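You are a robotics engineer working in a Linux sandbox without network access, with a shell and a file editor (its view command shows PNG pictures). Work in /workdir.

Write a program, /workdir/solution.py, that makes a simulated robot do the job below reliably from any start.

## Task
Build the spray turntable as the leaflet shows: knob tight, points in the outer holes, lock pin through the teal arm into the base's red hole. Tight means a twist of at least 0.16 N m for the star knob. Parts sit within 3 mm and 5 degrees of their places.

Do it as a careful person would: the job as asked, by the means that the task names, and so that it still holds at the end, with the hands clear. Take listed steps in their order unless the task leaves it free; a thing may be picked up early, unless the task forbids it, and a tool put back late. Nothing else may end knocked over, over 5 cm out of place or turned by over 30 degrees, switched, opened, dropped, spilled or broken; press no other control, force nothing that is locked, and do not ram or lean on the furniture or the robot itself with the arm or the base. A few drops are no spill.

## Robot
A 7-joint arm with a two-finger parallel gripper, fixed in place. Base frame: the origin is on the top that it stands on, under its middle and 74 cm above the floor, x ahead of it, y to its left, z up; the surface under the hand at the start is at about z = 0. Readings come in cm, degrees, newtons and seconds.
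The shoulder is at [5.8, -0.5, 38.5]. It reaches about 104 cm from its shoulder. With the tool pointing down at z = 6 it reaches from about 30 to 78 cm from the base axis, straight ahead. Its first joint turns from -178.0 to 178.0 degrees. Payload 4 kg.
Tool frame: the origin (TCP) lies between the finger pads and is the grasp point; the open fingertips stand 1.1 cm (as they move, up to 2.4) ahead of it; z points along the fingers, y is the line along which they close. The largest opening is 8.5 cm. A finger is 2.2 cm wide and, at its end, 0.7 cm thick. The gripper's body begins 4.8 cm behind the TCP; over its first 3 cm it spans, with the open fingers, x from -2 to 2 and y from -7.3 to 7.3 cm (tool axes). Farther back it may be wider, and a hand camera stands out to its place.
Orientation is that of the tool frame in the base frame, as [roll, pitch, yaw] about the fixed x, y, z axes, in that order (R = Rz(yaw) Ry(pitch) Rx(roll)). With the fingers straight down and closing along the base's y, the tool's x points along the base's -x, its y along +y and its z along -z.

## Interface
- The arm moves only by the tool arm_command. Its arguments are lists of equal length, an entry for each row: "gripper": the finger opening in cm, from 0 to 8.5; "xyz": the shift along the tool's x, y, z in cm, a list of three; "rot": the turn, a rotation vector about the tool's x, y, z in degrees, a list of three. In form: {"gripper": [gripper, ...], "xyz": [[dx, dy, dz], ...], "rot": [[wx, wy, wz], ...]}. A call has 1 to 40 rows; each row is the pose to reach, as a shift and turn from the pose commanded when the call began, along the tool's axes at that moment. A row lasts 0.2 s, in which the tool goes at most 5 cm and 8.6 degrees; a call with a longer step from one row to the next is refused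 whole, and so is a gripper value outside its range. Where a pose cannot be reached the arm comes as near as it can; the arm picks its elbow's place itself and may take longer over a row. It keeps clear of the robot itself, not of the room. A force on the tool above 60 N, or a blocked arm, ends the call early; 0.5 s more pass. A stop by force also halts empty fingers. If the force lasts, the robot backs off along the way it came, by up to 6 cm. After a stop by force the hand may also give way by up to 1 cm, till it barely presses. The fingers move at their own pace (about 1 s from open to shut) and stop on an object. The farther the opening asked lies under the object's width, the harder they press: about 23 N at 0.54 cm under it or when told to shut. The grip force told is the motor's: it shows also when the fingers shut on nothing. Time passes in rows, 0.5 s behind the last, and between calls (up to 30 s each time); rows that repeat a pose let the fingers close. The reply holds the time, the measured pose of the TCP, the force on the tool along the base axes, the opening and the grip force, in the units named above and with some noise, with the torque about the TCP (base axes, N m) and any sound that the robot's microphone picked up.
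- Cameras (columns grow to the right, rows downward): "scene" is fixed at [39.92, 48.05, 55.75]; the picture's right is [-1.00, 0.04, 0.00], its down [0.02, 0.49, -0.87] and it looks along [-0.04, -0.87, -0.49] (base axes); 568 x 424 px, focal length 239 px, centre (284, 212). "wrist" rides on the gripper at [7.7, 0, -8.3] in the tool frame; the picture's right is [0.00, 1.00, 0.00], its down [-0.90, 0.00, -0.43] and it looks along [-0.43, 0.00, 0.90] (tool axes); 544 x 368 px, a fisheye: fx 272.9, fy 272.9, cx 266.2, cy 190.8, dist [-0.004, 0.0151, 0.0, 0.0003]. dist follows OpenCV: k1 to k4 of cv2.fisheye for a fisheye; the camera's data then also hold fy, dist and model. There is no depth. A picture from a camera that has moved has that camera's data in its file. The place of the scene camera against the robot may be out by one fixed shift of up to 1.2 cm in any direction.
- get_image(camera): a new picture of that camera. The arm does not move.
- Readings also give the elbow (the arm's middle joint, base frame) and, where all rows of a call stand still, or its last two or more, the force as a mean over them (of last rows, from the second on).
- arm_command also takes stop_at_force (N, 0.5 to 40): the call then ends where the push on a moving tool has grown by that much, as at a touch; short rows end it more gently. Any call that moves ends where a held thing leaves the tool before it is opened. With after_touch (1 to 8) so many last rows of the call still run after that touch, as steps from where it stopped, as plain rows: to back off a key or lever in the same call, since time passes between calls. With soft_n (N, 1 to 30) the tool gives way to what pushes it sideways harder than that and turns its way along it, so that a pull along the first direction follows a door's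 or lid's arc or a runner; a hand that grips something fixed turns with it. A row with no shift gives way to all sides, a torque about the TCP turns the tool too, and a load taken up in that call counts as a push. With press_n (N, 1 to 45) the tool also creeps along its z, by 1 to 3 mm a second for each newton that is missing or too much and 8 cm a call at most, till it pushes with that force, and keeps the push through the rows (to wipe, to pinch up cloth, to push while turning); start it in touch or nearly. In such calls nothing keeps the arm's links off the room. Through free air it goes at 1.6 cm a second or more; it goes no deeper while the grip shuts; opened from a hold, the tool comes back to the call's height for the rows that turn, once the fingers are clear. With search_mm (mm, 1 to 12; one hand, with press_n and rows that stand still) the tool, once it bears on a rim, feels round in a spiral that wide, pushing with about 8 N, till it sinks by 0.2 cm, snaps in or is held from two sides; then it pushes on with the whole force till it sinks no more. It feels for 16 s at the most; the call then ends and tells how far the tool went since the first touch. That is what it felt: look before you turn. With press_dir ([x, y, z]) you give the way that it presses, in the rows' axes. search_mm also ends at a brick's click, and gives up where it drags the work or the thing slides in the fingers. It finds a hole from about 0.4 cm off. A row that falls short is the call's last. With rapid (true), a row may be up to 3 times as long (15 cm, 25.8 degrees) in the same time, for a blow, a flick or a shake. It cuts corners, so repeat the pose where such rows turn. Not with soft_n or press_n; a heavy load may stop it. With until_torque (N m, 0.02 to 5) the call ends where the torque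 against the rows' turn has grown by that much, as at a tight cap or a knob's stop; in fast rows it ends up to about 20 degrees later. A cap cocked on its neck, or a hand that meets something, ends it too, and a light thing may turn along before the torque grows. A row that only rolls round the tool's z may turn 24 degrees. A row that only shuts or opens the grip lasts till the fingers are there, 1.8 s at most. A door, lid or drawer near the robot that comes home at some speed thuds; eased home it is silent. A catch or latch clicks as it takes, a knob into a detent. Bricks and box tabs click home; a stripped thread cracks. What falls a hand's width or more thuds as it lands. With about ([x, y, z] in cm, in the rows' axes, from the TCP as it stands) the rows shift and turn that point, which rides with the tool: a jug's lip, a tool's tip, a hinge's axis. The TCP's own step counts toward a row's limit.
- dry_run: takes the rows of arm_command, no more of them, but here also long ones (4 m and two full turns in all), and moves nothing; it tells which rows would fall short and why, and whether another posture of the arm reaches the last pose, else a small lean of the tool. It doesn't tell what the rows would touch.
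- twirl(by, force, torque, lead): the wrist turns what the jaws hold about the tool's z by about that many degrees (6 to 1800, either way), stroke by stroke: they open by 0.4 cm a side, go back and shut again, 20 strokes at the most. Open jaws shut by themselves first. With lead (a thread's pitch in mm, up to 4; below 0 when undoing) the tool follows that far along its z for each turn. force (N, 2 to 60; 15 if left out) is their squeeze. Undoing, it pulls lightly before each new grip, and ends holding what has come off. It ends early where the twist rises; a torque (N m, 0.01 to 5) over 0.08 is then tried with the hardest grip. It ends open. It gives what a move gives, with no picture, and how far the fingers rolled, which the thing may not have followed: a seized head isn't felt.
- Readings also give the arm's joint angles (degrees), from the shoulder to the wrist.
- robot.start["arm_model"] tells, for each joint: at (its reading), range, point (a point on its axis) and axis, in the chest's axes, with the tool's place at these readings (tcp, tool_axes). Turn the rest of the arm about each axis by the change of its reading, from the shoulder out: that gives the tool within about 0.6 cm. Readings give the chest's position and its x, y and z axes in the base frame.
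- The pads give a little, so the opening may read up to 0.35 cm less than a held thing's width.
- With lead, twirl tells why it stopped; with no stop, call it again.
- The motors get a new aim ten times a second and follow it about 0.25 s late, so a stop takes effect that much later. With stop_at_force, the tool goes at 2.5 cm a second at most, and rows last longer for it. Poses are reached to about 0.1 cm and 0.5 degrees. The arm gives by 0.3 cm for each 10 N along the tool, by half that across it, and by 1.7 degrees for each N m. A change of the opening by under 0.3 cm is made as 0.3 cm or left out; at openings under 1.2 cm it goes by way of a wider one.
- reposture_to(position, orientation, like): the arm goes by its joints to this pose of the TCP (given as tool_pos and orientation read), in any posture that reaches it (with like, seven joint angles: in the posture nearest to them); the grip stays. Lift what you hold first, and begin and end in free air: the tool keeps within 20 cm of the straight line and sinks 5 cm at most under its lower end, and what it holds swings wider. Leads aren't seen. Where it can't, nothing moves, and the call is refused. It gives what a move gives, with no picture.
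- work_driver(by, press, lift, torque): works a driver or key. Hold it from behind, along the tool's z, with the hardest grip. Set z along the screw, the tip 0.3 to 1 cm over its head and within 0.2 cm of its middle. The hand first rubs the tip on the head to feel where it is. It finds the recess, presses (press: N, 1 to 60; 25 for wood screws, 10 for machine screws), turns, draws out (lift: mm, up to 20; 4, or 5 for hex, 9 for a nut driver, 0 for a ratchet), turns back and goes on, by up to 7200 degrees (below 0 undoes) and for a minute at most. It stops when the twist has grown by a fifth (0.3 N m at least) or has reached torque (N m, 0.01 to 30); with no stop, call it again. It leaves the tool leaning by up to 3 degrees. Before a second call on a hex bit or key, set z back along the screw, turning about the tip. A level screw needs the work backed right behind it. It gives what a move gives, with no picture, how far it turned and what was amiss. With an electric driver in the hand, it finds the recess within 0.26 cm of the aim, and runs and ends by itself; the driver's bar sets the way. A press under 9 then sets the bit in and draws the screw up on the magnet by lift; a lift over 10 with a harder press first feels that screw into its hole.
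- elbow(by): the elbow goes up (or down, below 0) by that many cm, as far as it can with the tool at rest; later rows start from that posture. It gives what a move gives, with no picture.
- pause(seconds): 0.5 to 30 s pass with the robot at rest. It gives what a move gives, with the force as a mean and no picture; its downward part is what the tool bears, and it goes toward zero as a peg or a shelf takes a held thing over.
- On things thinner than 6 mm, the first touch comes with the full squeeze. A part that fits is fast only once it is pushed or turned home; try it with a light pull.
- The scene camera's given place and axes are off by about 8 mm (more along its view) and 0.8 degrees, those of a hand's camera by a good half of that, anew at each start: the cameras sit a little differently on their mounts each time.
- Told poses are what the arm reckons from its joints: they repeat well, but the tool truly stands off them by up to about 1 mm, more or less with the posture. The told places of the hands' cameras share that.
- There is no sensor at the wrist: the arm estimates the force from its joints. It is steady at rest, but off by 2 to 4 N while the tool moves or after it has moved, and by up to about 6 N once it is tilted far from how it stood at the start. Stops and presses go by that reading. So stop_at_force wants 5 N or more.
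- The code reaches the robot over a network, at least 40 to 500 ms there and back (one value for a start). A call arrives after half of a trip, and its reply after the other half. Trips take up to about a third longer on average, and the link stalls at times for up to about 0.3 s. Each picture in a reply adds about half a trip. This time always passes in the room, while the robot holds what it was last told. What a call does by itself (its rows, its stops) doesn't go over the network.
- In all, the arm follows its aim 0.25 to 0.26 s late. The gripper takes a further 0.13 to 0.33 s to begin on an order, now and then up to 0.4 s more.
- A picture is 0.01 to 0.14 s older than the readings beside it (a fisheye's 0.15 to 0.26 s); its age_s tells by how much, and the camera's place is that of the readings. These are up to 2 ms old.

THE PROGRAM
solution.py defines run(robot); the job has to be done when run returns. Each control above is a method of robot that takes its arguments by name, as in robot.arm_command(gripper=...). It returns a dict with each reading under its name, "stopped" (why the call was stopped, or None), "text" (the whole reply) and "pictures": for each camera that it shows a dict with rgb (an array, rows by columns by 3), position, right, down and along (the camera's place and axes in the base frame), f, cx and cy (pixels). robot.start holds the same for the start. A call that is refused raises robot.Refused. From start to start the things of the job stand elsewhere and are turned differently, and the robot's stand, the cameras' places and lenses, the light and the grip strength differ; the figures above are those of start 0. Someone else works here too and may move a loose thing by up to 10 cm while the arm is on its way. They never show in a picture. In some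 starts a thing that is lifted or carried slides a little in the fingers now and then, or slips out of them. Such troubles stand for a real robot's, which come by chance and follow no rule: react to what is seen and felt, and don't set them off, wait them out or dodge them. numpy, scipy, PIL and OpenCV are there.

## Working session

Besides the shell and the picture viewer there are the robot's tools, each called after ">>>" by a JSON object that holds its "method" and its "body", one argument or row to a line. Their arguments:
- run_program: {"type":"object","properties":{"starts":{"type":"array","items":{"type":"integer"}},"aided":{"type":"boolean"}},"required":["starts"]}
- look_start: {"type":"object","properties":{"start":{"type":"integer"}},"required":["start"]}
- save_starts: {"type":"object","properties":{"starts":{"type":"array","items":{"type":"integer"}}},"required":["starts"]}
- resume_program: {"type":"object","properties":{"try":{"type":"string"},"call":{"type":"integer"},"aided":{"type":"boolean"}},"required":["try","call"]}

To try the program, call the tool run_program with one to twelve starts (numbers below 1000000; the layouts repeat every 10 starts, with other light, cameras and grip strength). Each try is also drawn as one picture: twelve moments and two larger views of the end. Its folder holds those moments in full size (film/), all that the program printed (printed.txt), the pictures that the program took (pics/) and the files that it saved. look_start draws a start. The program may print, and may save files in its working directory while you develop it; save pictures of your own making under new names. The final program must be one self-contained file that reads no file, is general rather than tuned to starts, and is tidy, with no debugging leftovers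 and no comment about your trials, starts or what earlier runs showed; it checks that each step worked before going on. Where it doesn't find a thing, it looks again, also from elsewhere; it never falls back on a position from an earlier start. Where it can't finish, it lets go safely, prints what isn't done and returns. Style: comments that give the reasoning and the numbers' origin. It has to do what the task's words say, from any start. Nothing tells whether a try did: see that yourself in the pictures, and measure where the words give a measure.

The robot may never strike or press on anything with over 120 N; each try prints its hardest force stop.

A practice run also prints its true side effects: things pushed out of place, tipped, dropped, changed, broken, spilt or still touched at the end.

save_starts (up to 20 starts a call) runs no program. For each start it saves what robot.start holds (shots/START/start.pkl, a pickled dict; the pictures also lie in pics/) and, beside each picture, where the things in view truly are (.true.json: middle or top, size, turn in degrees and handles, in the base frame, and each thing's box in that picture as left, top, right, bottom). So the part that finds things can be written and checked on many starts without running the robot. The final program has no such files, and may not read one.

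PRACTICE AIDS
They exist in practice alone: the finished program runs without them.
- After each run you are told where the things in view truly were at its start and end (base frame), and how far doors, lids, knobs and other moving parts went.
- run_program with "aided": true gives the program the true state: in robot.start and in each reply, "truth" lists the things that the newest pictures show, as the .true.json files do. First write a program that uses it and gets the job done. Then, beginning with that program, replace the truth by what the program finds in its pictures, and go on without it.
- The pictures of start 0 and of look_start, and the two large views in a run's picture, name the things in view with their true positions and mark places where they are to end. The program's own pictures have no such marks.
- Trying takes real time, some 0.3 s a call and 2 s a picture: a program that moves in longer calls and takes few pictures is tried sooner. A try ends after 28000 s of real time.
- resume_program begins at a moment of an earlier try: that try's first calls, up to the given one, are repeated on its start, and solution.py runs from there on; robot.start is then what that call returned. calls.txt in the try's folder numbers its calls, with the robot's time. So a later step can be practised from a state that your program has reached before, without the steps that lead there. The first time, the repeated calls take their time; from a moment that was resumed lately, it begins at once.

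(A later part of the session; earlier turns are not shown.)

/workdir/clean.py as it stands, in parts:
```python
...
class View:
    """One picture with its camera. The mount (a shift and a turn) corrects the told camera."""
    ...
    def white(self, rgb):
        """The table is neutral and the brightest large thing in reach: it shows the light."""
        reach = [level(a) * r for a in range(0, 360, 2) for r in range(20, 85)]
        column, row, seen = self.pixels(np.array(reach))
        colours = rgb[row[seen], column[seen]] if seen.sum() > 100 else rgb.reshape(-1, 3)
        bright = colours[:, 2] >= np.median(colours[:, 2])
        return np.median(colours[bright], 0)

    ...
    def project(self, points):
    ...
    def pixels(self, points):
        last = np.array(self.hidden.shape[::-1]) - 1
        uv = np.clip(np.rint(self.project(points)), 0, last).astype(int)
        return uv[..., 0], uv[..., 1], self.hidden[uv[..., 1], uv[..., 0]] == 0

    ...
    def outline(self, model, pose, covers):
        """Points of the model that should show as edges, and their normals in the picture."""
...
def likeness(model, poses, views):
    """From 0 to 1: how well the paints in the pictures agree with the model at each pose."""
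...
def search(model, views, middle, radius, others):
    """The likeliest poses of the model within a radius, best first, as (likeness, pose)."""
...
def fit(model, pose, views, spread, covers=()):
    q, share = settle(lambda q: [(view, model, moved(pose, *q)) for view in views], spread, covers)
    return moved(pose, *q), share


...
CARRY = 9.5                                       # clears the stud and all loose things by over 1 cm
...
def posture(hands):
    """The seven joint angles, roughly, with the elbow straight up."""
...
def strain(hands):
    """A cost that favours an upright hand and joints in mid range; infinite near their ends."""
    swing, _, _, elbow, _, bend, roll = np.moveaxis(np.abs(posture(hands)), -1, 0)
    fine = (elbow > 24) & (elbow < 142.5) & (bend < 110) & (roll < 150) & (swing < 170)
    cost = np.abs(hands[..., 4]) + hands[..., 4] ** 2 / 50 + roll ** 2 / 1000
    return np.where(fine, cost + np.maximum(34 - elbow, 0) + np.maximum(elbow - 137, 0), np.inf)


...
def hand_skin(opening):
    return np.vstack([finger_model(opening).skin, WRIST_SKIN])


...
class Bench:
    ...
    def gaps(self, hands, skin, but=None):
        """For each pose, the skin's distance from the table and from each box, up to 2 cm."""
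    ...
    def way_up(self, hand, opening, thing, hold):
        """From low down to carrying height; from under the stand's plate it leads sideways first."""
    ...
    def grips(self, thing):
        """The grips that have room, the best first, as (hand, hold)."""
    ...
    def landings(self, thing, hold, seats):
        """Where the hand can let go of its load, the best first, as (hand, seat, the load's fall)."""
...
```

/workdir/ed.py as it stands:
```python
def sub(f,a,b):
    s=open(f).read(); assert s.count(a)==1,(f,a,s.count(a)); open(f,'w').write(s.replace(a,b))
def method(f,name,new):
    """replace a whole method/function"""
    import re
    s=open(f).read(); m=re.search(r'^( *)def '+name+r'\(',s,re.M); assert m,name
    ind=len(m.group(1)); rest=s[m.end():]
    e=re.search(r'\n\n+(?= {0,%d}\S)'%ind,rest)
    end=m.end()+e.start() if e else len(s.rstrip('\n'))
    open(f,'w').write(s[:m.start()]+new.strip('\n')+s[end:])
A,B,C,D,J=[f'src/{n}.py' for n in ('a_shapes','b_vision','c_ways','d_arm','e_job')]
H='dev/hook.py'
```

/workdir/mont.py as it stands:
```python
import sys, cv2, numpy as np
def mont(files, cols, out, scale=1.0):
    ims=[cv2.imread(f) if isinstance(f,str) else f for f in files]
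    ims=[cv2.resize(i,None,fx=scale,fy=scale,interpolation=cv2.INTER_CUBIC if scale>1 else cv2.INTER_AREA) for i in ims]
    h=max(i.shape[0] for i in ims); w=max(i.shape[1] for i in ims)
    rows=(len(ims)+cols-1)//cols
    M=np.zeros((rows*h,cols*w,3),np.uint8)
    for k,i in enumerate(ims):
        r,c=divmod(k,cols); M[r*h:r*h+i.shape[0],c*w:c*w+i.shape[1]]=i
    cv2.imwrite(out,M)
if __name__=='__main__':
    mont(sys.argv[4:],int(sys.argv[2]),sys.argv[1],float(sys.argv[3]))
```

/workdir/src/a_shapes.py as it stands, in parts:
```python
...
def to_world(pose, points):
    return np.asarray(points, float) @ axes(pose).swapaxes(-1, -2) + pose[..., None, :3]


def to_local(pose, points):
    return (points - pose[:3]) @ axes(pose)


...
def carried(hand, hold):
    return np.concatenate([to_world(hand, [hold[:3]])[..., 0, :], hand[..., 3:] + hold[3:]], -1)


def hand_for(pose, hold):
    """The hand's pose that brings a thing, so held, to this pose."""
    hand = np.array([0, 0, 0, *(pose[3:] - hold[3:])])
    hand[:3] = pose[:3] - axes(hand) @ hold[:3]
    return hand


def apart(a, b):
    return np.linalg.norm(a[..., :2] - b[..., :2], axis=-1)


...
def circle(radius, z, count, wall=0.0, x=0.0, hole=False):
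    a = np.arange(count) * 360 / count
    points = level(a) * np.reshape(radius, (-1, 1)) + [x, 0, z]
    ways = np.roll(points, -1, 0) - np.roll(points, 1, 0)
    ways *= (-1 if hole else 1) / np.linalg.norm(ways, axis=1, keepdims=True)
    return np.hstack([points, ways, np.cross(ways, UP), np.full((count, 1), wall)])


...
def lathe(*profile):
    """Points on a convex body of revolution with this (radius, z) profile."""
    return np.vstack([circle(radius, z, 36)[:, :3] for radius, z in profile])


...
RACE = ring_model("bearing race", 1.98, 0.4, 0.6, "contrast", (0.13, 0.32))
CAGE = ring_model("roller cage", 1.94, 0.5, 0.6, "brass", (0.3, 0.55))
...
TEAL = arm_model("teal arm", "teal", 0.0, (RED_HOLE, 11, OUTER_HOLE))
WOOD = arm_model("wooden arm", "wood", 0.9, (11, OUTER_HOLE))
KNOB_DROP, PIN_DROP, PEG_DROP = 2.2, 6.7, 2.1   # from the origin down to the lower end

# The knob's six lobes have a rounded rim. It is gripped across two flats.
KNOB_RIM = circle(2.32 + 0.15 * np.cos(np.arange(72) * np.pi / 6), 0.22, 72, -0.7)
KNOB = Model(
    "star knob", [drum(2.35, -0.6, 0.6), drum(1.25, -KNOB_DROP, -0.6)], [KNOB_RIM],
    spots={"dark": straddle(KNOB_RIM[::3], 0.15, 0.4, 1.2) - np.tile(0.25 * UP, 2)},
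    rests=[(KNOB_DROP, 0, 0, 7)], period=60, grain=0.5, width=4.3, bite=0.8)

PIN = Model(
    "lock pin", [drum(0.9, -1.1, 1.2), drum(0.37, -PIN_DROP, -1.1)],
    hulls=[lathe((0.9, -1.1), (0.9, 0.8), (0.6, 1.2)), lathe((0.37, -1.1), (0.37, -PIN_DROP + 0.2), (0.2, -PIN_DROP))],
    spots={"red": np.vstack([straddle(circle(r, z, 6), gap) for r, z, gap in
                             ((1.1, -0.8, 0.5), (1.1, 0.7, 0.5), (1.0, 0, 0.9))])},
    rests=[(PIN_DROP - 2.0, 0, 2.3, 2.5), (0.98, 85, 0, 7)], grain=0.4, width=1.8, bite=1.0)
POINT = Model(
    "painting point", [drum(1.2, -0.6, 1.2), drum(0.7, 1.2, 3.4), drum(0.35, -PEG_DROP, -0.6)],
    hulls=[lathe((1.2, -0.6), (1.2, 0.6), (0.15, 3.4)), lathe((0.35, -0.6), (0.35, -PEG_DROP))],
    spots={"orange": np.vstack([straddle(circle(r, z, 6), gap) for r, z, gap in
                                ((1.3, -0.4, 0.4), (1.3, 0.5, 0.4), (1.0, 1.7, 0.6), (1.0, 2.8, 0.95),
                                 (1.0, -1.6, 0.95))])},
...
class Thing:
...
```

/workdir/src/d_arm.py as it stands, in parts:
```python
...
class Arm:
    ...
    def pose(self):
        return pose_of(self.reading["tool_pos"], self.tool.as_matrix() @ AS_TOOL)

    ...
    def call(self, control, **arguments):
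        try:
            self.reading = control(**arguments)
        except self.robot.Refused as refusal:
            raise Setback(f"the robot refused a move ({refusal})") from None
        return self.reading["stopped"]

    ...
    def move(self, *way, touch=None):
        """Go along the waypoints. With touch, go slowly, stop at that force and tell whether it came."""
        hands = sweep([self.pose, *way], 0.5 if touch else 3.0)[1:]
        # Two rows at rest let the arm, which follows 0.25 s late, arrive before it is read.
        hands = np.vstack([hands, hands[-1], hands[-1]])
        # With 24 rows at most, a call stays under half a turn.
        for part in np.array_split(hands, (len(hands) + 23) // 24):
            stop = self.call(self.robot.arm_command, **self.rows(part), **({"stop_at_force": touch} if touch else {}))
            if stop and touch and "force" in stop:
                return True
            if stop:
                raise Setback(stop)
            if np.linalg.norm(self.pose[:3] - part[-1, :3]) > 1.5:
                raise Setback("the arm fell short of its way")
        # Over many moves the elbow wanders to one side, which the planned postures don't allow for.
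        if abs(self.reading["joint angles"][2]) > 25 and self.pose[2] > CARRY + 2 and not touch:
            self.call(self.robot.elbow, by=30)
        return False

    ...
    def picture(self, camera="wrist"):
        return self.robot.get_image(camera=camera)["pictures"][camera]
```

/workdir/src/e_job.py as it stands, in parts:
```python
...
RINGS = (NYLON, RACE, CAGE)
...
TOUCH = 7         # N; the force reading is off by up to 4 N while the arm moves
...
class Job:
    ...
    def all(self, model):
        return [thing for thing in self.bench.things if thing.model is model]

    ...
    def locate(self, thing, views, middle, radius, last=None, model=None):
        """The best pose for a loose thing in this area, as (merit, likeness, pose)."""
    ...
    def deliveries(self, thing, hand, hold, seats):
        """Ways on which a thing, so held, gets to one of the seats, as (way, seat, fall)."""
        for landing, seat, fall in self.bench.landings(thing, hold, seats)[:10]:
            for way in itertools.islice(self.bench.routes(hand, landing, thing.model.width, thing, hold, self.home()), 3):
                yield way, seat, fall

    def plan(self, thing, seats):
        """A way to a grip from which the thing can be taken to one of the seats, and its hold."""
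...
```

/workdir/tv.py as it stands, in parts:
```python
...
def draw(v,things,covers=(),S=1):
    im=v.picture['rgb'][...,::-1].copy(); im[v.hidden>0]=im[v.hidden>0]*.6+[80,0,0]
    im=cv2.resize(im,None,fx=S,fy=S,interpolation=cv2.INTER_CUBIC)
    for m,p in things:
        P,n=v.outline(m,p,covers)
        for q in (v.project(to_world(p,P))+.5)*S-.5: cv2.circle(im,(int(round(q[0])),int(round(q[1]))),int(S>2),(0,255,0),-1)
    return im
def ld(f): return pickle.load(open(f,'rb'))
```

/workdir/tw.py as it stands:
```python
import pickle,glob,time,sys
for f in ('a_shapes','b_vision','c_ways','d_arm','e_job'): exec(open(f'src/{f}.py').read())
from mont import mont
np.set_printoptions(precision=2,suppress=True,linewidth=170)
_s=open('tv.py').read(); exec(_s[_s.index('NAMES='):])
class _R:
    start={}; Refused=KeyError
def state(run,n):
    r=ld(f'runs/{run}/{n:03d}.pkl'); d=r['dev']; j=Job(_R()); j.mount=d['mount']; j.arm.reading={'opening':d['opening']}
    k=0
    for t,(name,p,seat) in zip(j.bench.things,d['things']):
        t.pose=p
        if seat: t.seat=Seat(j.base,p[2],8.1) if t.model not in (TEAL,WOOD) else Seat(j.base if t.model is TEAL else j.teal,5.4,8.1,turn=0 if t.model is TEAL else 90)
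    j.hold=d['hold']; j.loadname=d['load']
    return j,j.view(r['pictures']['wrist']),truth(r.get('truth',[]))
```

```bash
cd /workdir && cat > lg.sh <<'E'
#!/bin/bash
# lg.sh run 'from-regex' nlines
awk -v pat="$2" '$0~pat{p=1} p' runs/$1/log.txt | grep -v "^        " | grep -v "SETBACK in install" | awk '/  pic /{pic=$4; next} {if(pic){printf "p%s ",pic; pic=""} print}' | sed -e 's/np.float64//g; s/stopped in row/row/; s/the force on the tool changed by as much as was asked.*/TOUCH/; s/\([0-9]\.[0-9][0-9]\)[0-9]*/\1/g; s/  */ /g; s/painting //' | cut -c1-${4:-170} | head -${3:-60}
E
chmod +x lg.sh; ./lg.sh 013_start33 "install =+ teal" 26; grep "wooden arm \[" runs/013_start33/log.txt | grep "^     " ; echo; ./lg.sh 013_start37 "take_stock" 10; grep -A14 -m1 take_stock runs/013_start37/log.txt | tail -5; grep -B3 "a close look" runs/013_start37/log.txt | grep -E "plan|pic " | cut -c1-150
```

```text
 295 c148 install =================== teal arm 
 295 c150 plan wooden arm hand [ 24.12 1.17 2.73 297.36 -25. ] hold [-3.18 -0. -3.5 0. 25. ] n6 
p39 302 c152 spot wooden arm 0.10 [ 22.02 5.02 0.9 297.45 -0. ] err[ 0.02 -0.08 -0. ] a0.4 tilt0 
p40 304 c154 SETBACK in spot a close look shows no wooden arm where it was
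 304 c154 SETBACK in pick a close look shows no wooden arm where it was
p43 324 c165 take_stock mount [-0.06 0.1 -0.49 0.08 -0.23 0.19]
 324 c167 plan wooden arm hand [ 21.01 7.17 2.57 297.47 -40. ] hold [-2.61 -0. -4.38 0. 40. ] n6 
p44 342 c169 spot wooden arm 0.34 [ 18.82 11.1 0.9 297.47 0. ] err[-3.18 6. -0. ] a0.5 tilt0 
p45 344 c171 SETBACK in spot a close look shows no wooden arm where it was
 344 c171 SETBACK in pick a close look shows no wooden arm where it was
p48 364 c182 take_stock mount [-0.06 0.1 -0.49 0.08 -0.23 0.19]
 364 c184 plan wooden arm hand [ 25.87 -2.24 2.75 297.4 -20. ] hold [-3.31 -0. -3.17 0. 20. ] n6 
p49 375 c186 spot wooden arm 0.05 [ 23.89 1.47 0.9 297.44 0. ] err[ 1.89 -3.63 -0. ] a0.4 tilt0 
p50 378 c188 SETBACK in spot a close look shows no wooden arm where it was
 378 c188 SETBACK in pick a close look shows no wooden arm where it was
p51 391 c195 elbow {'by': 30} [49.06, -0.62, 34.97] F [-0.6, -0.9, -0.3] o 5.32 [-29 16 -32 102 7 55 14] ['out of reach, approached as far as the arm can: row 1']
p53 399 c200 take_stock mount [-0.06 0.1 -0.49 0.08 -0.23 0.19]
 399 c202 plan wooden arm hand [ 28.88 -8. 2.46 117.51 5. ] hold [ 5.86 -0. -2.08 0. -5. ] n6 
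 418 c205 elbow {'by': 30} [28.82, -8.05, 11.67] F [-0.9, -0.7, 0.6] o 5.32 [-34 34 -13 140 21 11 119] ['out of reach, approached as far as the arm can: row 1']
p54 418 c206 SETBACK in spot the wooden arm lies 3 cm from where it was
 418 c206 SETBACK in pick the wooden arm lies 3 cm from where it was
p57 440 c218 take_stock mount [-0.06 0.1 -0.49 0.08 -0.23 0.19]
 440 c220 plan wooden arm hand [ 22.45 4.38 2.64 297.41 -35. ] hold [-2.83 0. -4.1 0. 35. ] n6 
p58 451 c222 spot wooden arm 0.08 [ 20.23 8.48 0.9 297.45 0. ] err[-1.77 3.38 -0. ] a0.4 tilt0 
p59 454 c224 SETBACK in spot a close look shows no wooden arm where it was
 454 c224 SETBACK in pick a close look shows no wooden arm where it was
        wooden arm [ 22.1    5.05   0.9  117.39  -0.  ] err[ 0.1  -0.05 -0.  ] a0.4 tilt0
        wooden arm [ 22.12   5.04   0.9  117.36  -0.  ] err[ 0.12 -0.06 -0.  ] a0.4 tilt0
        wooden arm [ 18.79  11.44   0.9  117.47   0.  ] err[-3.21  6.34 -0.  ] a0.5 tilt0
        wooden arm [ 23.94   1.48   0.9  117.4   -0.  ] err[ 1.94 -3.62 -0.  ] a0.4 tilt0
        wooden arm [ 26.1   -2.66   0.9  117.51  -0.  ] err[ 4.1  -7.76 -0.  ] a0.5 tilt0
        wooden arm [ 20.3    8.52   0.9  117.41  -0.  ] err[-1.7   3.42 -0.  ] a0.4 tilt0
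        wooden arm [ 18.2   12.55   0.9  117.42  -0.  ] err[-3.8   7.45 -0.  ] a0.4 tilt0

 32 c15 take_stock mount [ 0.19 0.1 0.81 -0.04 0.54 -0.47]
 32 c15 make_room [ 35.27 -19.01 0. 392.18 0. ] 
 32 c17 plan bearing race hand [71.92 -7.91 3.26 75. 0. ] hold [ 0. 0. -1.46 0. -0. ] n6 
p4 47 c20 spot bearing race 0.13 [71.82 -7.98 1.8 75. -0. ] err[ 0.02 -0.08 0. ] tilt0 
p5 50 c22 SETBACK in spot a close look shows no bearing race where it was
 50 c22 SETBACK in pick a close look shows no bearing race where it was
p8 69 c33 take_stock mount [ 0.19 0.1 0.81 -0.04 0.54 -0.47]
 69 c35 plan bearing race hand [79.78 -9.03 3.28 45. 10. ] hold [ -0.22 -0. -1.46 0. -10. ] n6 
 89 c37 elbow {'by': 30} [79.73, -9.07, 11.65] F [0.3, 0.4, -0.1] o 5.32 [-11 75 -2 29 -7 71 57] ['out of reach, approached as far as the arm can: row 1']
p9 89 c38 spot bearing race 0.04 [79.8 -9.05 1.8 45. -0. ] err[ 0.1 -0.05 0. ] tilt0 
        painting point [38.13 24.16  3.    0.   -0.  ] err[ 0.03 -0.04 -0.  ] tilt0
        painting point [38.13 24.17  3.    0.   -0.  ] err[ 0.03 -0.03 -0.  ] tilt0
        nylon washer [ 70.86 -15.05   1.8    0.    -0.  ] err[0.06 0.05 0.  ] tilt0
        bearing race [79.79 -9.    1.8   0.   -0.  ] err[ 0.09 -0.    0.  ] tilt0
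        bearing race [71.92 -7.91  1.8   0.   -0.  ] err[ 0.12 -0.01  0.  ] tilt0
  47 c20   pic 4
  50 c22   pic 5
 120 c58   pic 14
 123 c60   pic 15
 204 c101   pic 26
 206 c103   pic 27
 727 c313 plan painting point hand [ 46.95  31.71   2.93 426.79 -35.  ] hold [  0.    -0.    -1.95   0.   -76.  ] n6 
 735 c316   pic 81
 773 c338 plan painting point hand [ 46.99  31.79   2.93 425.46 -35.  ] hold [ -0.    -0.    -1.95   0.   -76.  ] n6 
 778 c340   pic 88
 843 c376 plan painting point hand [47.81 15.99  4.05 90.    0.  ] hold [ 0.    0.   -1.95  0.    0.  ] n6 
 854 c379   pic 98
 885 c397   pic 103
 887 c399   pic 104
```

```bash
cd /workdir && cat > t27.py <<'E'
exec(open('tw.py').read())
ims=[]
for run,n,m in (('013_start33',40,WOOD),('013_start33',45,WOOD),('013_start37',5,RACE),('013_start37',15,CAGE),('013_start37',81,POINT),('013_start37',104,POINT)):
    j,v,T=state(run,n)
    t=min([t for t in j.all(m) if not t.seat and t.pose is not None],key=lambda t:apart(t.pose,v.hand)); tr=min([x for x in T if x.model is m],key=lambda x:apart(x.pose,t.pose),default=None)
    r=j.locate(t,[v],t.pose,12 if m.grain>1 else 3,t.pose)
    print(run,n,t.pose,r,tr and tr.pose,likeness(m,t.pose[None],[v]),[j.locate(t,[v],t.pose,.5,t.pose,k)[:2] for k in RINGS if m in RINGS], 'white',v.white(v.picture['rgb'].astype(float)))
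    ims.append(draw(v,[(m,t.pose)]))
mont(ims,3,'v/a.png',1.1)
E
timeout 200 python t27.py
```

```text
013_start33 40 [ 22.02   5.02   0.9  297.45  -0.  ] (0, 0, None) [ 22.    5.1   0.9 117.    0. ] [0.17] [] white [213.  205.5 191. ]
013_start33 45 [ 18.82  11.1    0.9  297.47   0.  ] (np.float64(0.9496710176821108), np.float64(0.3570784250895182), array([ 23.4 ,   2.31,   0.9 , 117.51,  -0.  ])) [ 22.    5.1   0.9 117.    0. ] [0.27] [] white [210. 201. 186.]
013_start37 5 [71.82 -7.98  1.8  75.   -0.  ] (np.float64(1.5782435703592332), np.float64(0.8554712931315104), array([71.83, -7.85,  1.8 ,  0.  , -0.  ])) [ 71.8  -7.9   1.8 172.    0. ] [0.81] [(np.float64(1.097682812505036), np.float64(0.6620392481486003)), (np.float64(1.5782435703592332), np.float64(0.8554712931315104)), (np.float64(1.6759597687494188), np.float64(0.9616740544637045))] white [255. 249. 229.]
013_start37 15 [ 78.23 -16.22   1.85 300.     0.  ] (np.float64(1.3346332920375967), np.float64(0.48927246729532875), array([ 78.3 , -16.24,   1.85, 300.  ,  -0.  ])) [ 78.2 -16.2   1.9 170.    0. ] [0.43] [(np.float64(0.7961040271801896), np.float64(0.2904860496520996)), (np.float64(1.2356453519878965), np.float64(0.38337262471516925)), (np.float64(1.3346332920375967), np.float64(0.48927246729532875))] white [255. 254. 229.]
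013_start37 81 [  46.51   30.68    1.33  426.79 -111.  ] (np.float64(1.494285806020101), np.float64(0.4942858060201009), array([  46.51,   30.78,    1.33,  425.09, -111.  ])) [ 46.8  31.3   1.1 -86.  111. ] [0.45] [] white [255. 254. 239.]
013_start37 104 [  46.54   30.74    1.33  425.16 -111.  ] (np.float64(1.351545973117946), np.float64(0.3599493344624837), array([  46.54,   30.75,    1.33,  425.18, -111.  ])) [ 46.8  31.3   1.1 -86.  111. ] [0.36] [] white [254. 248. 228.]
```

View /workdir/v/a.png

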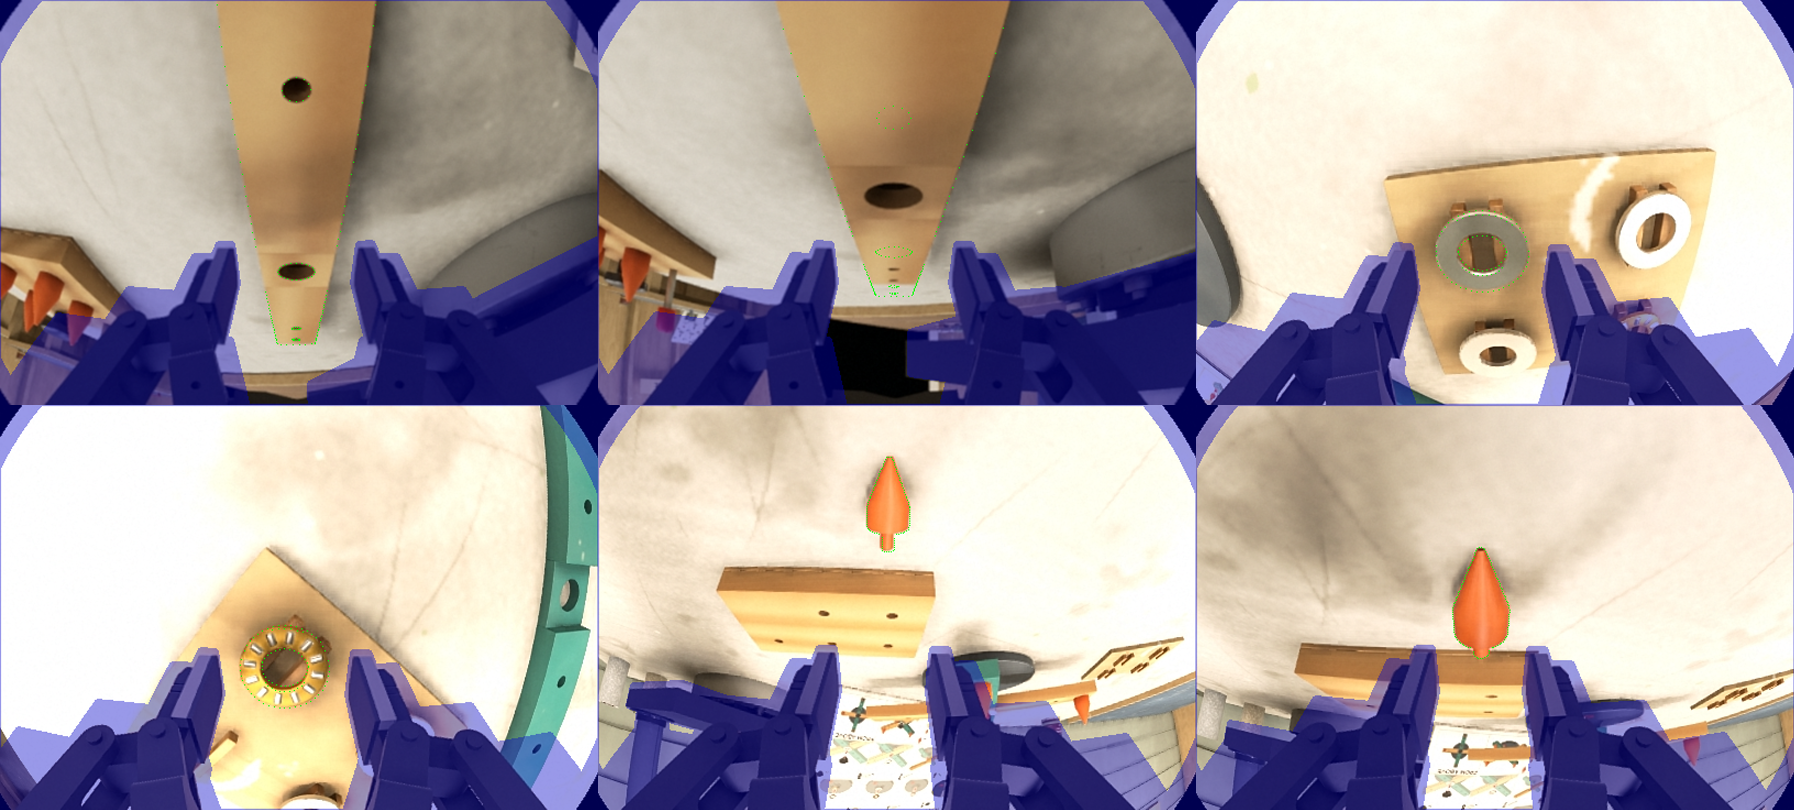

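```bash
cd /workdir && grep -E "pic" runs/013_start32/log.txt | awk '{printf "%s:%s ",$2,$4}' | cut -c300-700; cat > t27.py <<'E'
exec(open('tw.py').read())
j,v,T=state('013_start33',40); p=j.wood.pose
P=to_world(p,WOOD.spots['wood'].reshape(-1,3)); c,r,s=v.pixels(P); val=v.paints['wood'][r,c]
print(np.c_[val[::2],val[1::2]][s[::2]&s[1::2]].T); L=np.log(v.rgb[r,c])[::2][s[::2]]; print(L[:,0]-L[:,1],L[:,2]-L[:,1])
ims=[]
import re
lg=open('runs/013_start32/log.txt').read()
def pic(c): return int(re.search(r'c%d   pic (\d+)'%c,lg).group(1))
for c,m,a in ((183,PIN,TEAL),(185,PIN,TEAL),(208,POINT,WOOD),(210,POINT,WOOD),(295,POINT,TEAL),(297,POINT,TEAL)):
    j,v,T=state('013_start32',pic(c)); p=carried(v.hand,j.hold); j.load=Thing(m,p); j.grasp=j.hold
    print(c,pic(c),fit(m,p,[v],(.15,.1,.08,0,1.5)),len(v.outline(m,p,[])[0]))
    im=draw(v,[(m,p),(a,j.all(a)[0].pose)],S=2); ims.append(im[100:,250:850])
mont(ims,3,'v/a.png',1)
E
timeout 200 python t27.py
```

```text
-0.26 c149:36 c152:37 c156:38 c159:39 c161:40 c171:41 c175:42 c177:43 c180:[-0.14 c183:44 c185:45 c187:46 c196:47 c200:48 c202:49 c205:[ c208:50 c210:51 c214:52 c218:53 c222:54 c225:55 c227:56 c232:57 c236:58 c240:59 c243:60 c245:61 c250:62 c250:in c254:63 c258:64 c262:65 c266:66 c268:67 c271:[-0.1 c274:68 c276:69 c283:70 c287:71 c289:72 c292:[-0.03 c295:73 c297:74 c301:75 c305:76 c309:77 c312:78 c
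[[0.48 0.41 0.33 0.2  0.   0.   0.14 0.61 0.84 0.   0.   0.   0.   0.09 0.   0.   0.   0.   0.   0.79 0.24 0.19 0.26 0.16 0.08 0.   0.36 0.57 0.02 0.   0.   0.   0.
  0.   0.   0.   0.25 0.41]
 [0.   0.   0.   0.   0.   0.   0.   0.   0.   0.   0.   0.   0.   0.   0.   0.   0.   0.   0.   0.   0.   0.   0.   0.   0.   0.   0.   0.   0.   0.   0.   0.   0.
  0.   0.   0.   0.   0.  ]]
[ 0.08  0.08  0.05  0.05 -0.02  0.06  0.11  0.12  0.12 -0.    0.03  0.06  0.    0.01 -0.01 -0.03 -0.04 -0.04 -0.05  0.07  0.07  0.06  0.06  0.02  0.02 -0.    0.07  0.09
  0.1   0.07  0.    0.05  0.07  0.02  0.05 -0.03 -0.03 -0.01 -0.01 -0.04  0.05  0.08] [-0.13 -0.13 -0.12 -0.11 -0.07 -0.09 -0.1  -0.15 -0.17 -0.08 -0.09 -0.07 -0.06 -0.1  -0.08 -0.06 -0.05 -0.03 -0.03 -0.16 -0.11 -0.11 -0.11 -0.1  -0.1  -0.06 -0.08 -0.09
 -0.12 -0.14 -0.09 -0.08 -0.07 -0.06 -0.09 -0.06 -0.05 -0.06 -0.06 -0.03 -0.11 -0.13]
183 44 (array([33.92, 42.04, 16.06, 45.18,  0.64]), np.float64(0.863013698630137)) 72
185 45 (array([34.  , 42.16, 13.78, 44.68,  0.29]), np.float64(0.6447368421052632)) 75
208 50 (array([32.04, 26.27, 11.68, 45.02, -0.28]), np.float64(1.0)) 72
210 51 (array([32.37, 26.48,  9.19, 45.03, -0.54]), np.float64(1.0)) 72
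295 73 (array([43.22, 44.61, 11.63, 45.  , -0.4 ]), np.float64(1.0)) 73
297 74 (array([43.22, 44.72,  9.16, 45.02, -0.33]), np.float64(0.9859154929577465)) 72
```

View /workdir/v/a.png

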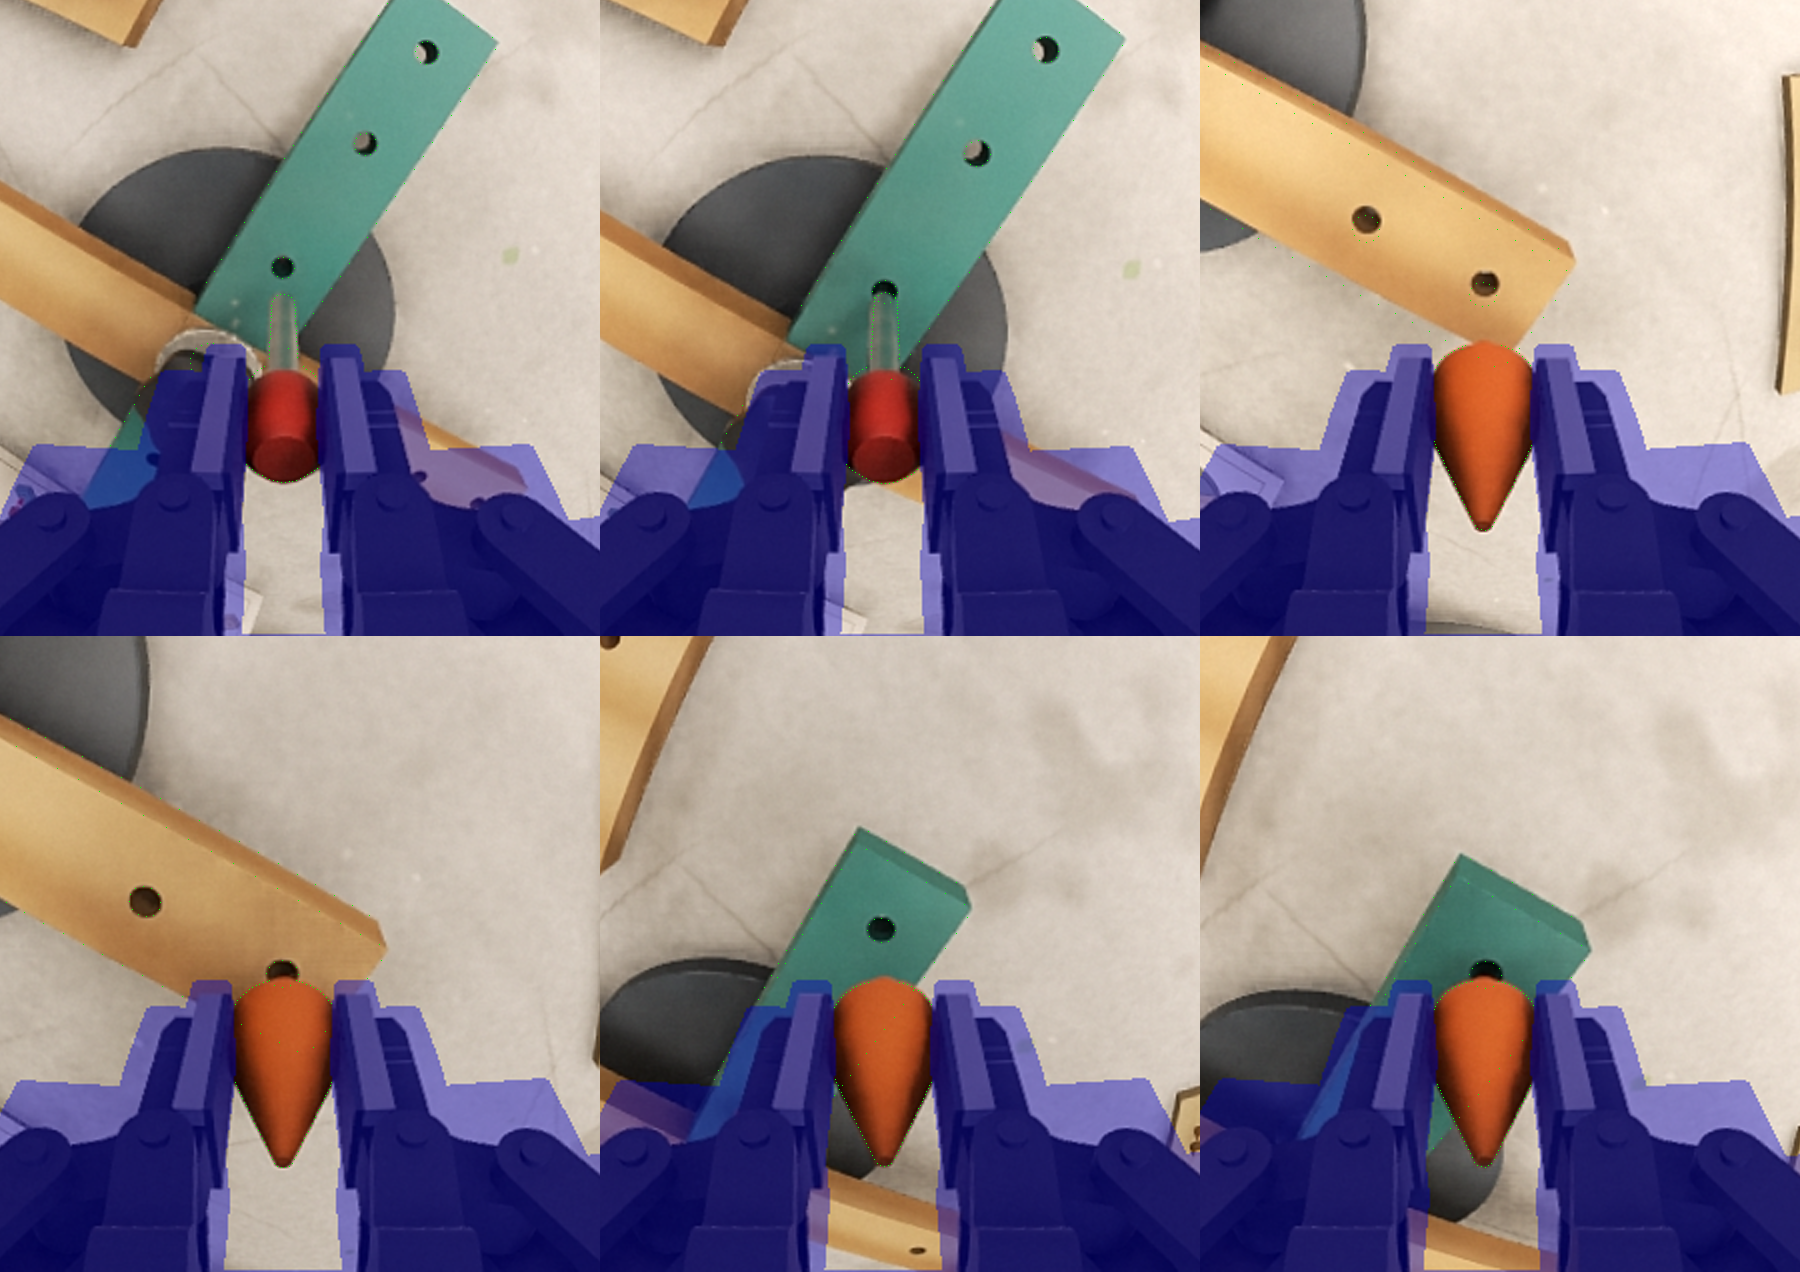

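```bash
cd /workdir && python - <<'E'
from ed import *
method(B,'white','''
    def white(self, rgb):
        """The table is neutral and the brightest large thing in view: it shows the light."""
        colours = rgb[(self.hidden == 0) & (rgb.max(2) < 254)]
        return np.median(colours[colours[:, 2] >= np.percentile(colours[:, 2], 75)], 0)
''')
E
cat > t28.py <<'E'
exec(open('tw.py').read())
for d in sorted(glob.glob('runs/01[13]_*')):
    W=[]
    for f in sorted(glob.glob(d+'/[0-9]*.pkl'))[::2]:
        v=View(ld(f)['pictures']['wrist']); w=v.white(cv2.GaussianBlur(v.picture['rgb'].astype(np.float32),(0,0),.7)+4); W.append([w[1],np.log(w[0]/w[1]),np.log(w[2]/w[1])])
    W=np.array(W); print(d,np.median(W,0),W.min(0),W.max(0))
import re
ims=[]
for run in ('013_start32','013_start37'):
    for n in range(1,105):
        d=ld(f'runs/{run}/{n:03d}.pkl')
        if d['dev']['load']=='lock pin':
            j,v,T=state(run,n); p=carried(v.hand,j.hold); u,w=(v.project(p[:3])*5).astype(int); print(run,n,j.hold,[t for t in d['truth'] if t['name']=='lock pin'][0]['centre'],to_world(p,[[0,0,-2.7]]))
            if n in(44,) or run.endswith('7'): ims.append(draw(v,[(PIN,p)],S=5)[w-420:w+200,u-200:u+200])
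j,v,T=state('013_start32',43); p=j.all(PIN)[0].pose; u,w=(v.project(p[:3])*5).astype(int); ims.append(draw(v,[(PIN,p)],S=5)[w-420:w+200,u-200:u+200])
mont(ims,4,'v/a.png',1)
E
timeout 300 python t28.py
```

```text
runs/011_start30 [209.64   0.03  -0.08] [186.32   0.03  -0.09] [232.71   0.03  -0.07]
runs/011_start35 [198.24   0.04  -0.07] [175.79   0.03  -0.09] [212.2    0.05  -0.06]
runs/011_start36 [187.97   0.01  -0.08] [171.19   0.    -0.09] [208.47   0.01  -0.07]
runs/013_start32 [222.48   0.05  -0.06] [199.14   0.05  -0.06] [234.66   0.05  -0.05]
runs/013_start33 [212.91   0.03  -0.06] [198.24   0.03  -0.07] [234.67   0.03  -0.06]
runs/013_start37 [230.24   0.07  -0.1 ] [200.02   0.02  -0.23] [236.12   0.14  -0.07]
013_start32 44 [-0.14  0.   -1.42  0.   -4.8 ] [33.9, 42.1, 13.3] [[33.93 42.06 13.36]]
013_start32 45 [-0.16 -0.01 -1.42  0.   -4.1 ] [34.0, 42.2, 11.0] [[34.02 42.13 11.06]]
013_start32 46 [-0.7   0.02 -1.94  0.   -1.68] [34.2, 42.4, 11.4] [[33.95 42.06 10.96]]
013_start37 61 [ 0.03  0.   -1.38 -0.    0.1 ] [47.3, 2.8, 13.4] [[47.4   2.91 13.47]]
013_start37 62 [ 0.01  0.05 -1.35  0.    0.53] [47.4, 2.8, 10.9] [[47.47  2.93 10.97]]
```

View /workdir/v/a.png

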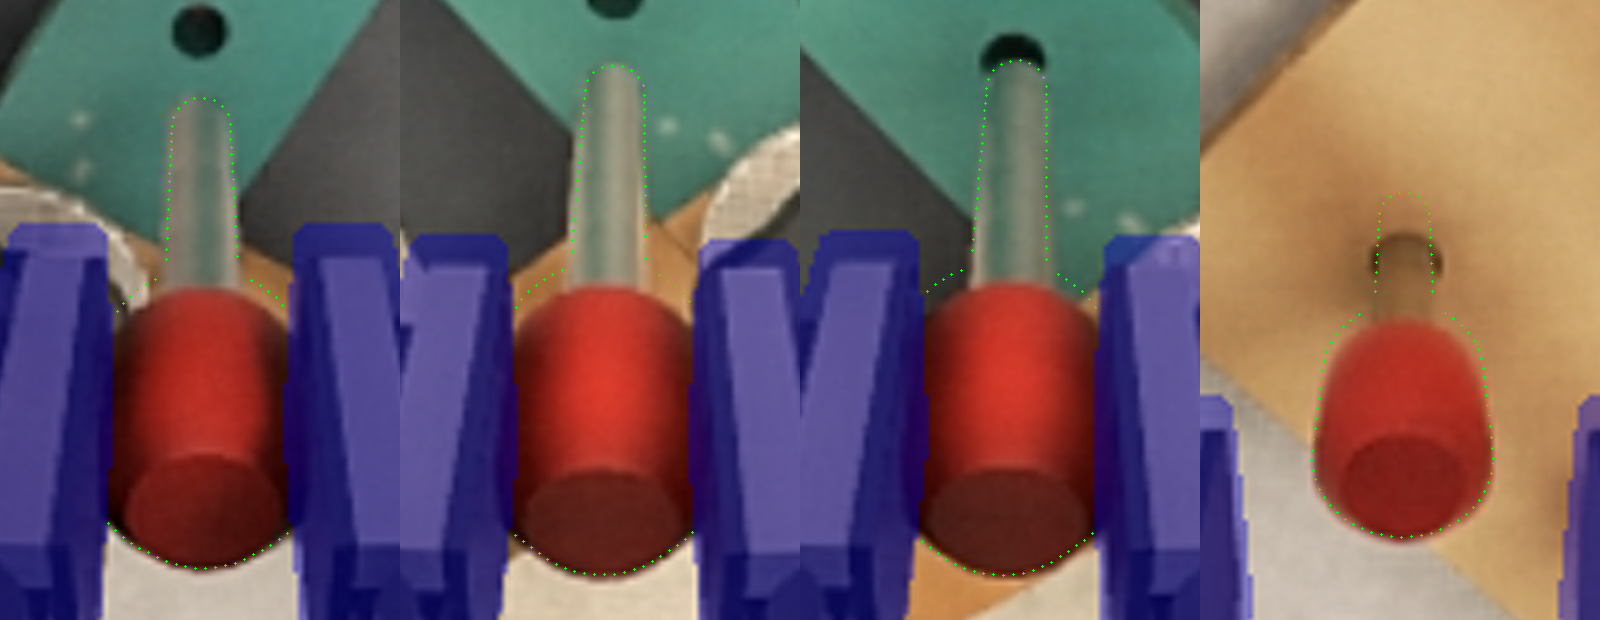

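```bash
cd /workdir && python - <<'E'
from ed import *
sub(B,"colours = rgb[(self.hidden == 0) & (rgb.max(2) < 254)]","colours = rgb[(self.hidden == 0) & (rgb.max(2) < 254) & (rgb.min(2) > 0.75 * rgb.max(2))]")
E
cat > t29.py <<'E'
exec(open('tw.py').read())
data=[]
for run,ns in (('013_start32',(42,43,44,45,46,47)),('013_start37',(59,60,61,62,63))):
    for n in ns:
        j,v,T=state(run,n); p=[t for t in T if t.model is PIN][0].pose; p[3]=v.hand[3]; data.append((v,p))
def ev(rb,zb,z1,z2,rt,zt,rs,show=False):
    PIN.hulls=[lathe((rb,zb),(0.9,z1),(0.9,z2),(rt,zt)),lathe((rs,zb),(rs,-6.5),(.2,-6.7))]; PIN.edges=circle(rt,zt,24); o=[]
    for v,p in data:
        q,sh=fit(PIN,p,[v],(.1,.1,.1,0,1.5)); o.append([*to_local(p,q[:3]),sh])
    o=np.array(o)
    if show: print(o.T)
    return o[:,3].mean()-np.abs(o[:,:3]).mean()
x=np.array([.65,-1.1,-.6,.8,.6,1.2,.37]); best=ev(*x); print(best)
for step in (.1,.05,.025):
  for rep in range(2):
    for k in range(7):
        for s in (1,-1):
            y=x.copy(); y[k]+=s*step*(.3 if k==6 else 1); e=ev(*y)
            if e>best+1e-3: best,x=e,y
print(best,x); ev(*x,show=True)
W=[]
for f in sorted(glob.glob('runs/013_start37/[0-9]*.pkl')):
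    v=View(ld(f)['pictures']['wrist']); w=v.white(cv2.GaussianBlur(v.picture['rgb'].astype(np.float32),(0,0),.7)+4); W.append([w[1],np.log(w[0]/w[1]),np.log(w[2]/w[1])])
W=np.array(W); print(np.median(W,0),W.min(0),W.max(0))
E
timeout 500 python t29.py
```

```text
0.721501907552978
0.8002741393319113 [ 0.75 -1.23 -0.6   0.75  0.6   1.2   0.4 ]
[[ 0.01  0.01 -0.03 -0.07  0.03 -0.    0.01  0.03  0.03  0.02  0.05]
 [-0.03 -0.04 -0.04 -0.02 -0.07  0.04  0.08  0.06  0.03  0.01  0.04]
 [-0.05 -0.02  0.07  0.05  0.02  0.12 -0.05 -0.05  0.01 -0.    0.09]
 [ 0.86  0.88  0.95  0.91  0.95  0.61  0.82  0.83  0.89  0.87  0.65]]
[232.86   0.07  -0.09] [211.52   0.05  -0.15] [237.28   0.08  -0.07]
```

```bash
cd /workdir && python - <<'E'
from ed import *
sub(A,'''    hulls=[lathe((0.9, -1.1), (0.9, 0.8), (0.6, 1.2)), lathe((0.37, -1.1), (0.37, -PIN_DROP + 0.2), (0.2, -PIN_DROP))],''',
'''    [circle(0.6, 1.2, 24)],
    [lathe((0.73, -1.2), (0.9, -0.6), (0.9, 0.75), (0.6, 1.2)),
     lathe((0.39, -1.2), (0.39, -PIN_DROP + 0.2), (0.2, -PIN_DROP))],''')
sub(A,"grain=0.5, width=4.3, bite=0.8","grain=0.5, width=4.68, bite=0.8")
sub(A,"# The knob's six lobes have a rounded rim. It is gripped across two flats.","# The knob's six lobes have a rounded rim.")
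sub(D,'''        # Over many moves the elbow wanders to one side, which the planned postures don't allow for.
        if abs(self.reading["joint angles"][2]) > 25 and self.pose[2] > CARRY + 2 and not touch:
            self.call(self.robot.elbow, by=30)
''','')
E
grep -n "dry" runs/013_start32/log.txt | head -5 | cut -c1-200; grep -n "dry" runs/013_start37/log.txt | cut -c1-200 | tail -5; grep "leaflet" runs/013_start32/log.txt | uniq;  grep "make_room" runs/013_start32/log.txt; cat > t27.py <<'E'
exec(open('tw.py').read())
class FA:
    jaws=3.4
    def reaches(s,w): return True
def st(run,n):
    j,v,T=state(run,n); j.arm=FA(); j.arm.pose=v.hand; return j
j=st('013_start32',35); k=j.all(KNOB)[0]; hold=np.array([-.26,0,-1.4,0,-9.8]); hand=hand_for(k.pose,hold); seats=j.steps[6][2]
print(k.pose,hand,len(j.bench.landings(k,hold,seats)),j.bench.way_up(hand,4.68,k,hold),strain(hand))
print([ (l[0],j.bench.way_up(l[0],4.68,k,hold) is not None) for l in j.bench.landings(k,hold,seats)[:2]], len(list(j.deliveries(k,hand,hold,seats))))
j=st('013_start32',62); print(j.arm.pose,strain(j.arm.pose),posture(j.arm.pose),j.bench.way_up(j.arm.pose,3.7,None,None)); g=j.bench.gaps(j.arm.pose[None],hand_skin(3.7)); print(g.min(),g.argmin())
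for t in j.all(POINT):
    if not t.seat: print(t.pose,j.plan(t,j.holes[:3])[1],len(list(itertools.islice(j.bench.grips(t),50))))
n=int(sorted(glob.glob('runs/013_start32/[0-9]*.pkl'))[-1][-7:-4]); j=st('013_start32',n); t=[t for t in j.all(POINT) if not t.seat][0]; print(j.leaflet.pose,t.pose,t.last_seen)
for s in j.holes[:2]: print(s.pose(0),to_local(j.leaflet.pose,s.pose(0)[:3]),[l[0] for l in j.bench.landings(t,np.array([0,0,-1.95,0,0]),[s])][:3])
E
timeout 200 python t27.py
```

```text
        leaflet [ 14.4   45.41   0.   366.5    0.  ] (6s)
        leaflet [ 12.2   45.25   0.   370.41   0.  ] (4s)
        leaflet [ 12.2   45.25   0.   370.41   0.  ] (3s)
        leaflet [ 12.2   45.25   0.   370.41   0.  ] (4s)
        leaflet [ 12.2   45.25   0.   370.41   0.  ] (2s)
        leaflet [ 12.2   45.25   0.   370.41   0.  ] (3s)
        leaflet [ 12.2   45.25   0.   370.41   0.  ] (2s)
  47 c19 make_room [ 11.25  45.05   0.   366.5    0.  ] 
[40.33 68.91  4.6  74.57  0.  ] [40.33 68.93  6.02 74.57  9.8 ] 19 None 21.34982416093697
[(array([28.62, 40.95, 11.22, 60.  ,  9.8 ]), True), (array([28.62, 40.95, 11.22, 75.  ,  9.8 ]), True)] 0
[32.25 26.35 12.88 44.89  0.5 ] 0.5045197175419326 [ 45.11  35.62   0.   121.11   0.    22.77  -0.21] [array([32.25, 26.35, 12.88, 44.89,  0.5 ]), array([32.25, 26.35, 12.88, 44.89,  0.5 ])]
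1.1852059373272443 21
[43.15 58.26  3.    0.    0.  ] None 0
[41.73 63.57  3.    0.    0.  ] [-0.11  0.   -2.11  0.   -5.  ] 50
[43.16 58.26  3.    0.    0.  ] None 0
[ 12.2   45.25   0.   370.41   0.  ] None None
[43.15 44.44  6.9   0.    0.  ] [30.3  -6.39  6.9 ] []
[14.01 37.32  6.9   0.    0.  ] [ 0.35 -8.13  6.9 ] []
```

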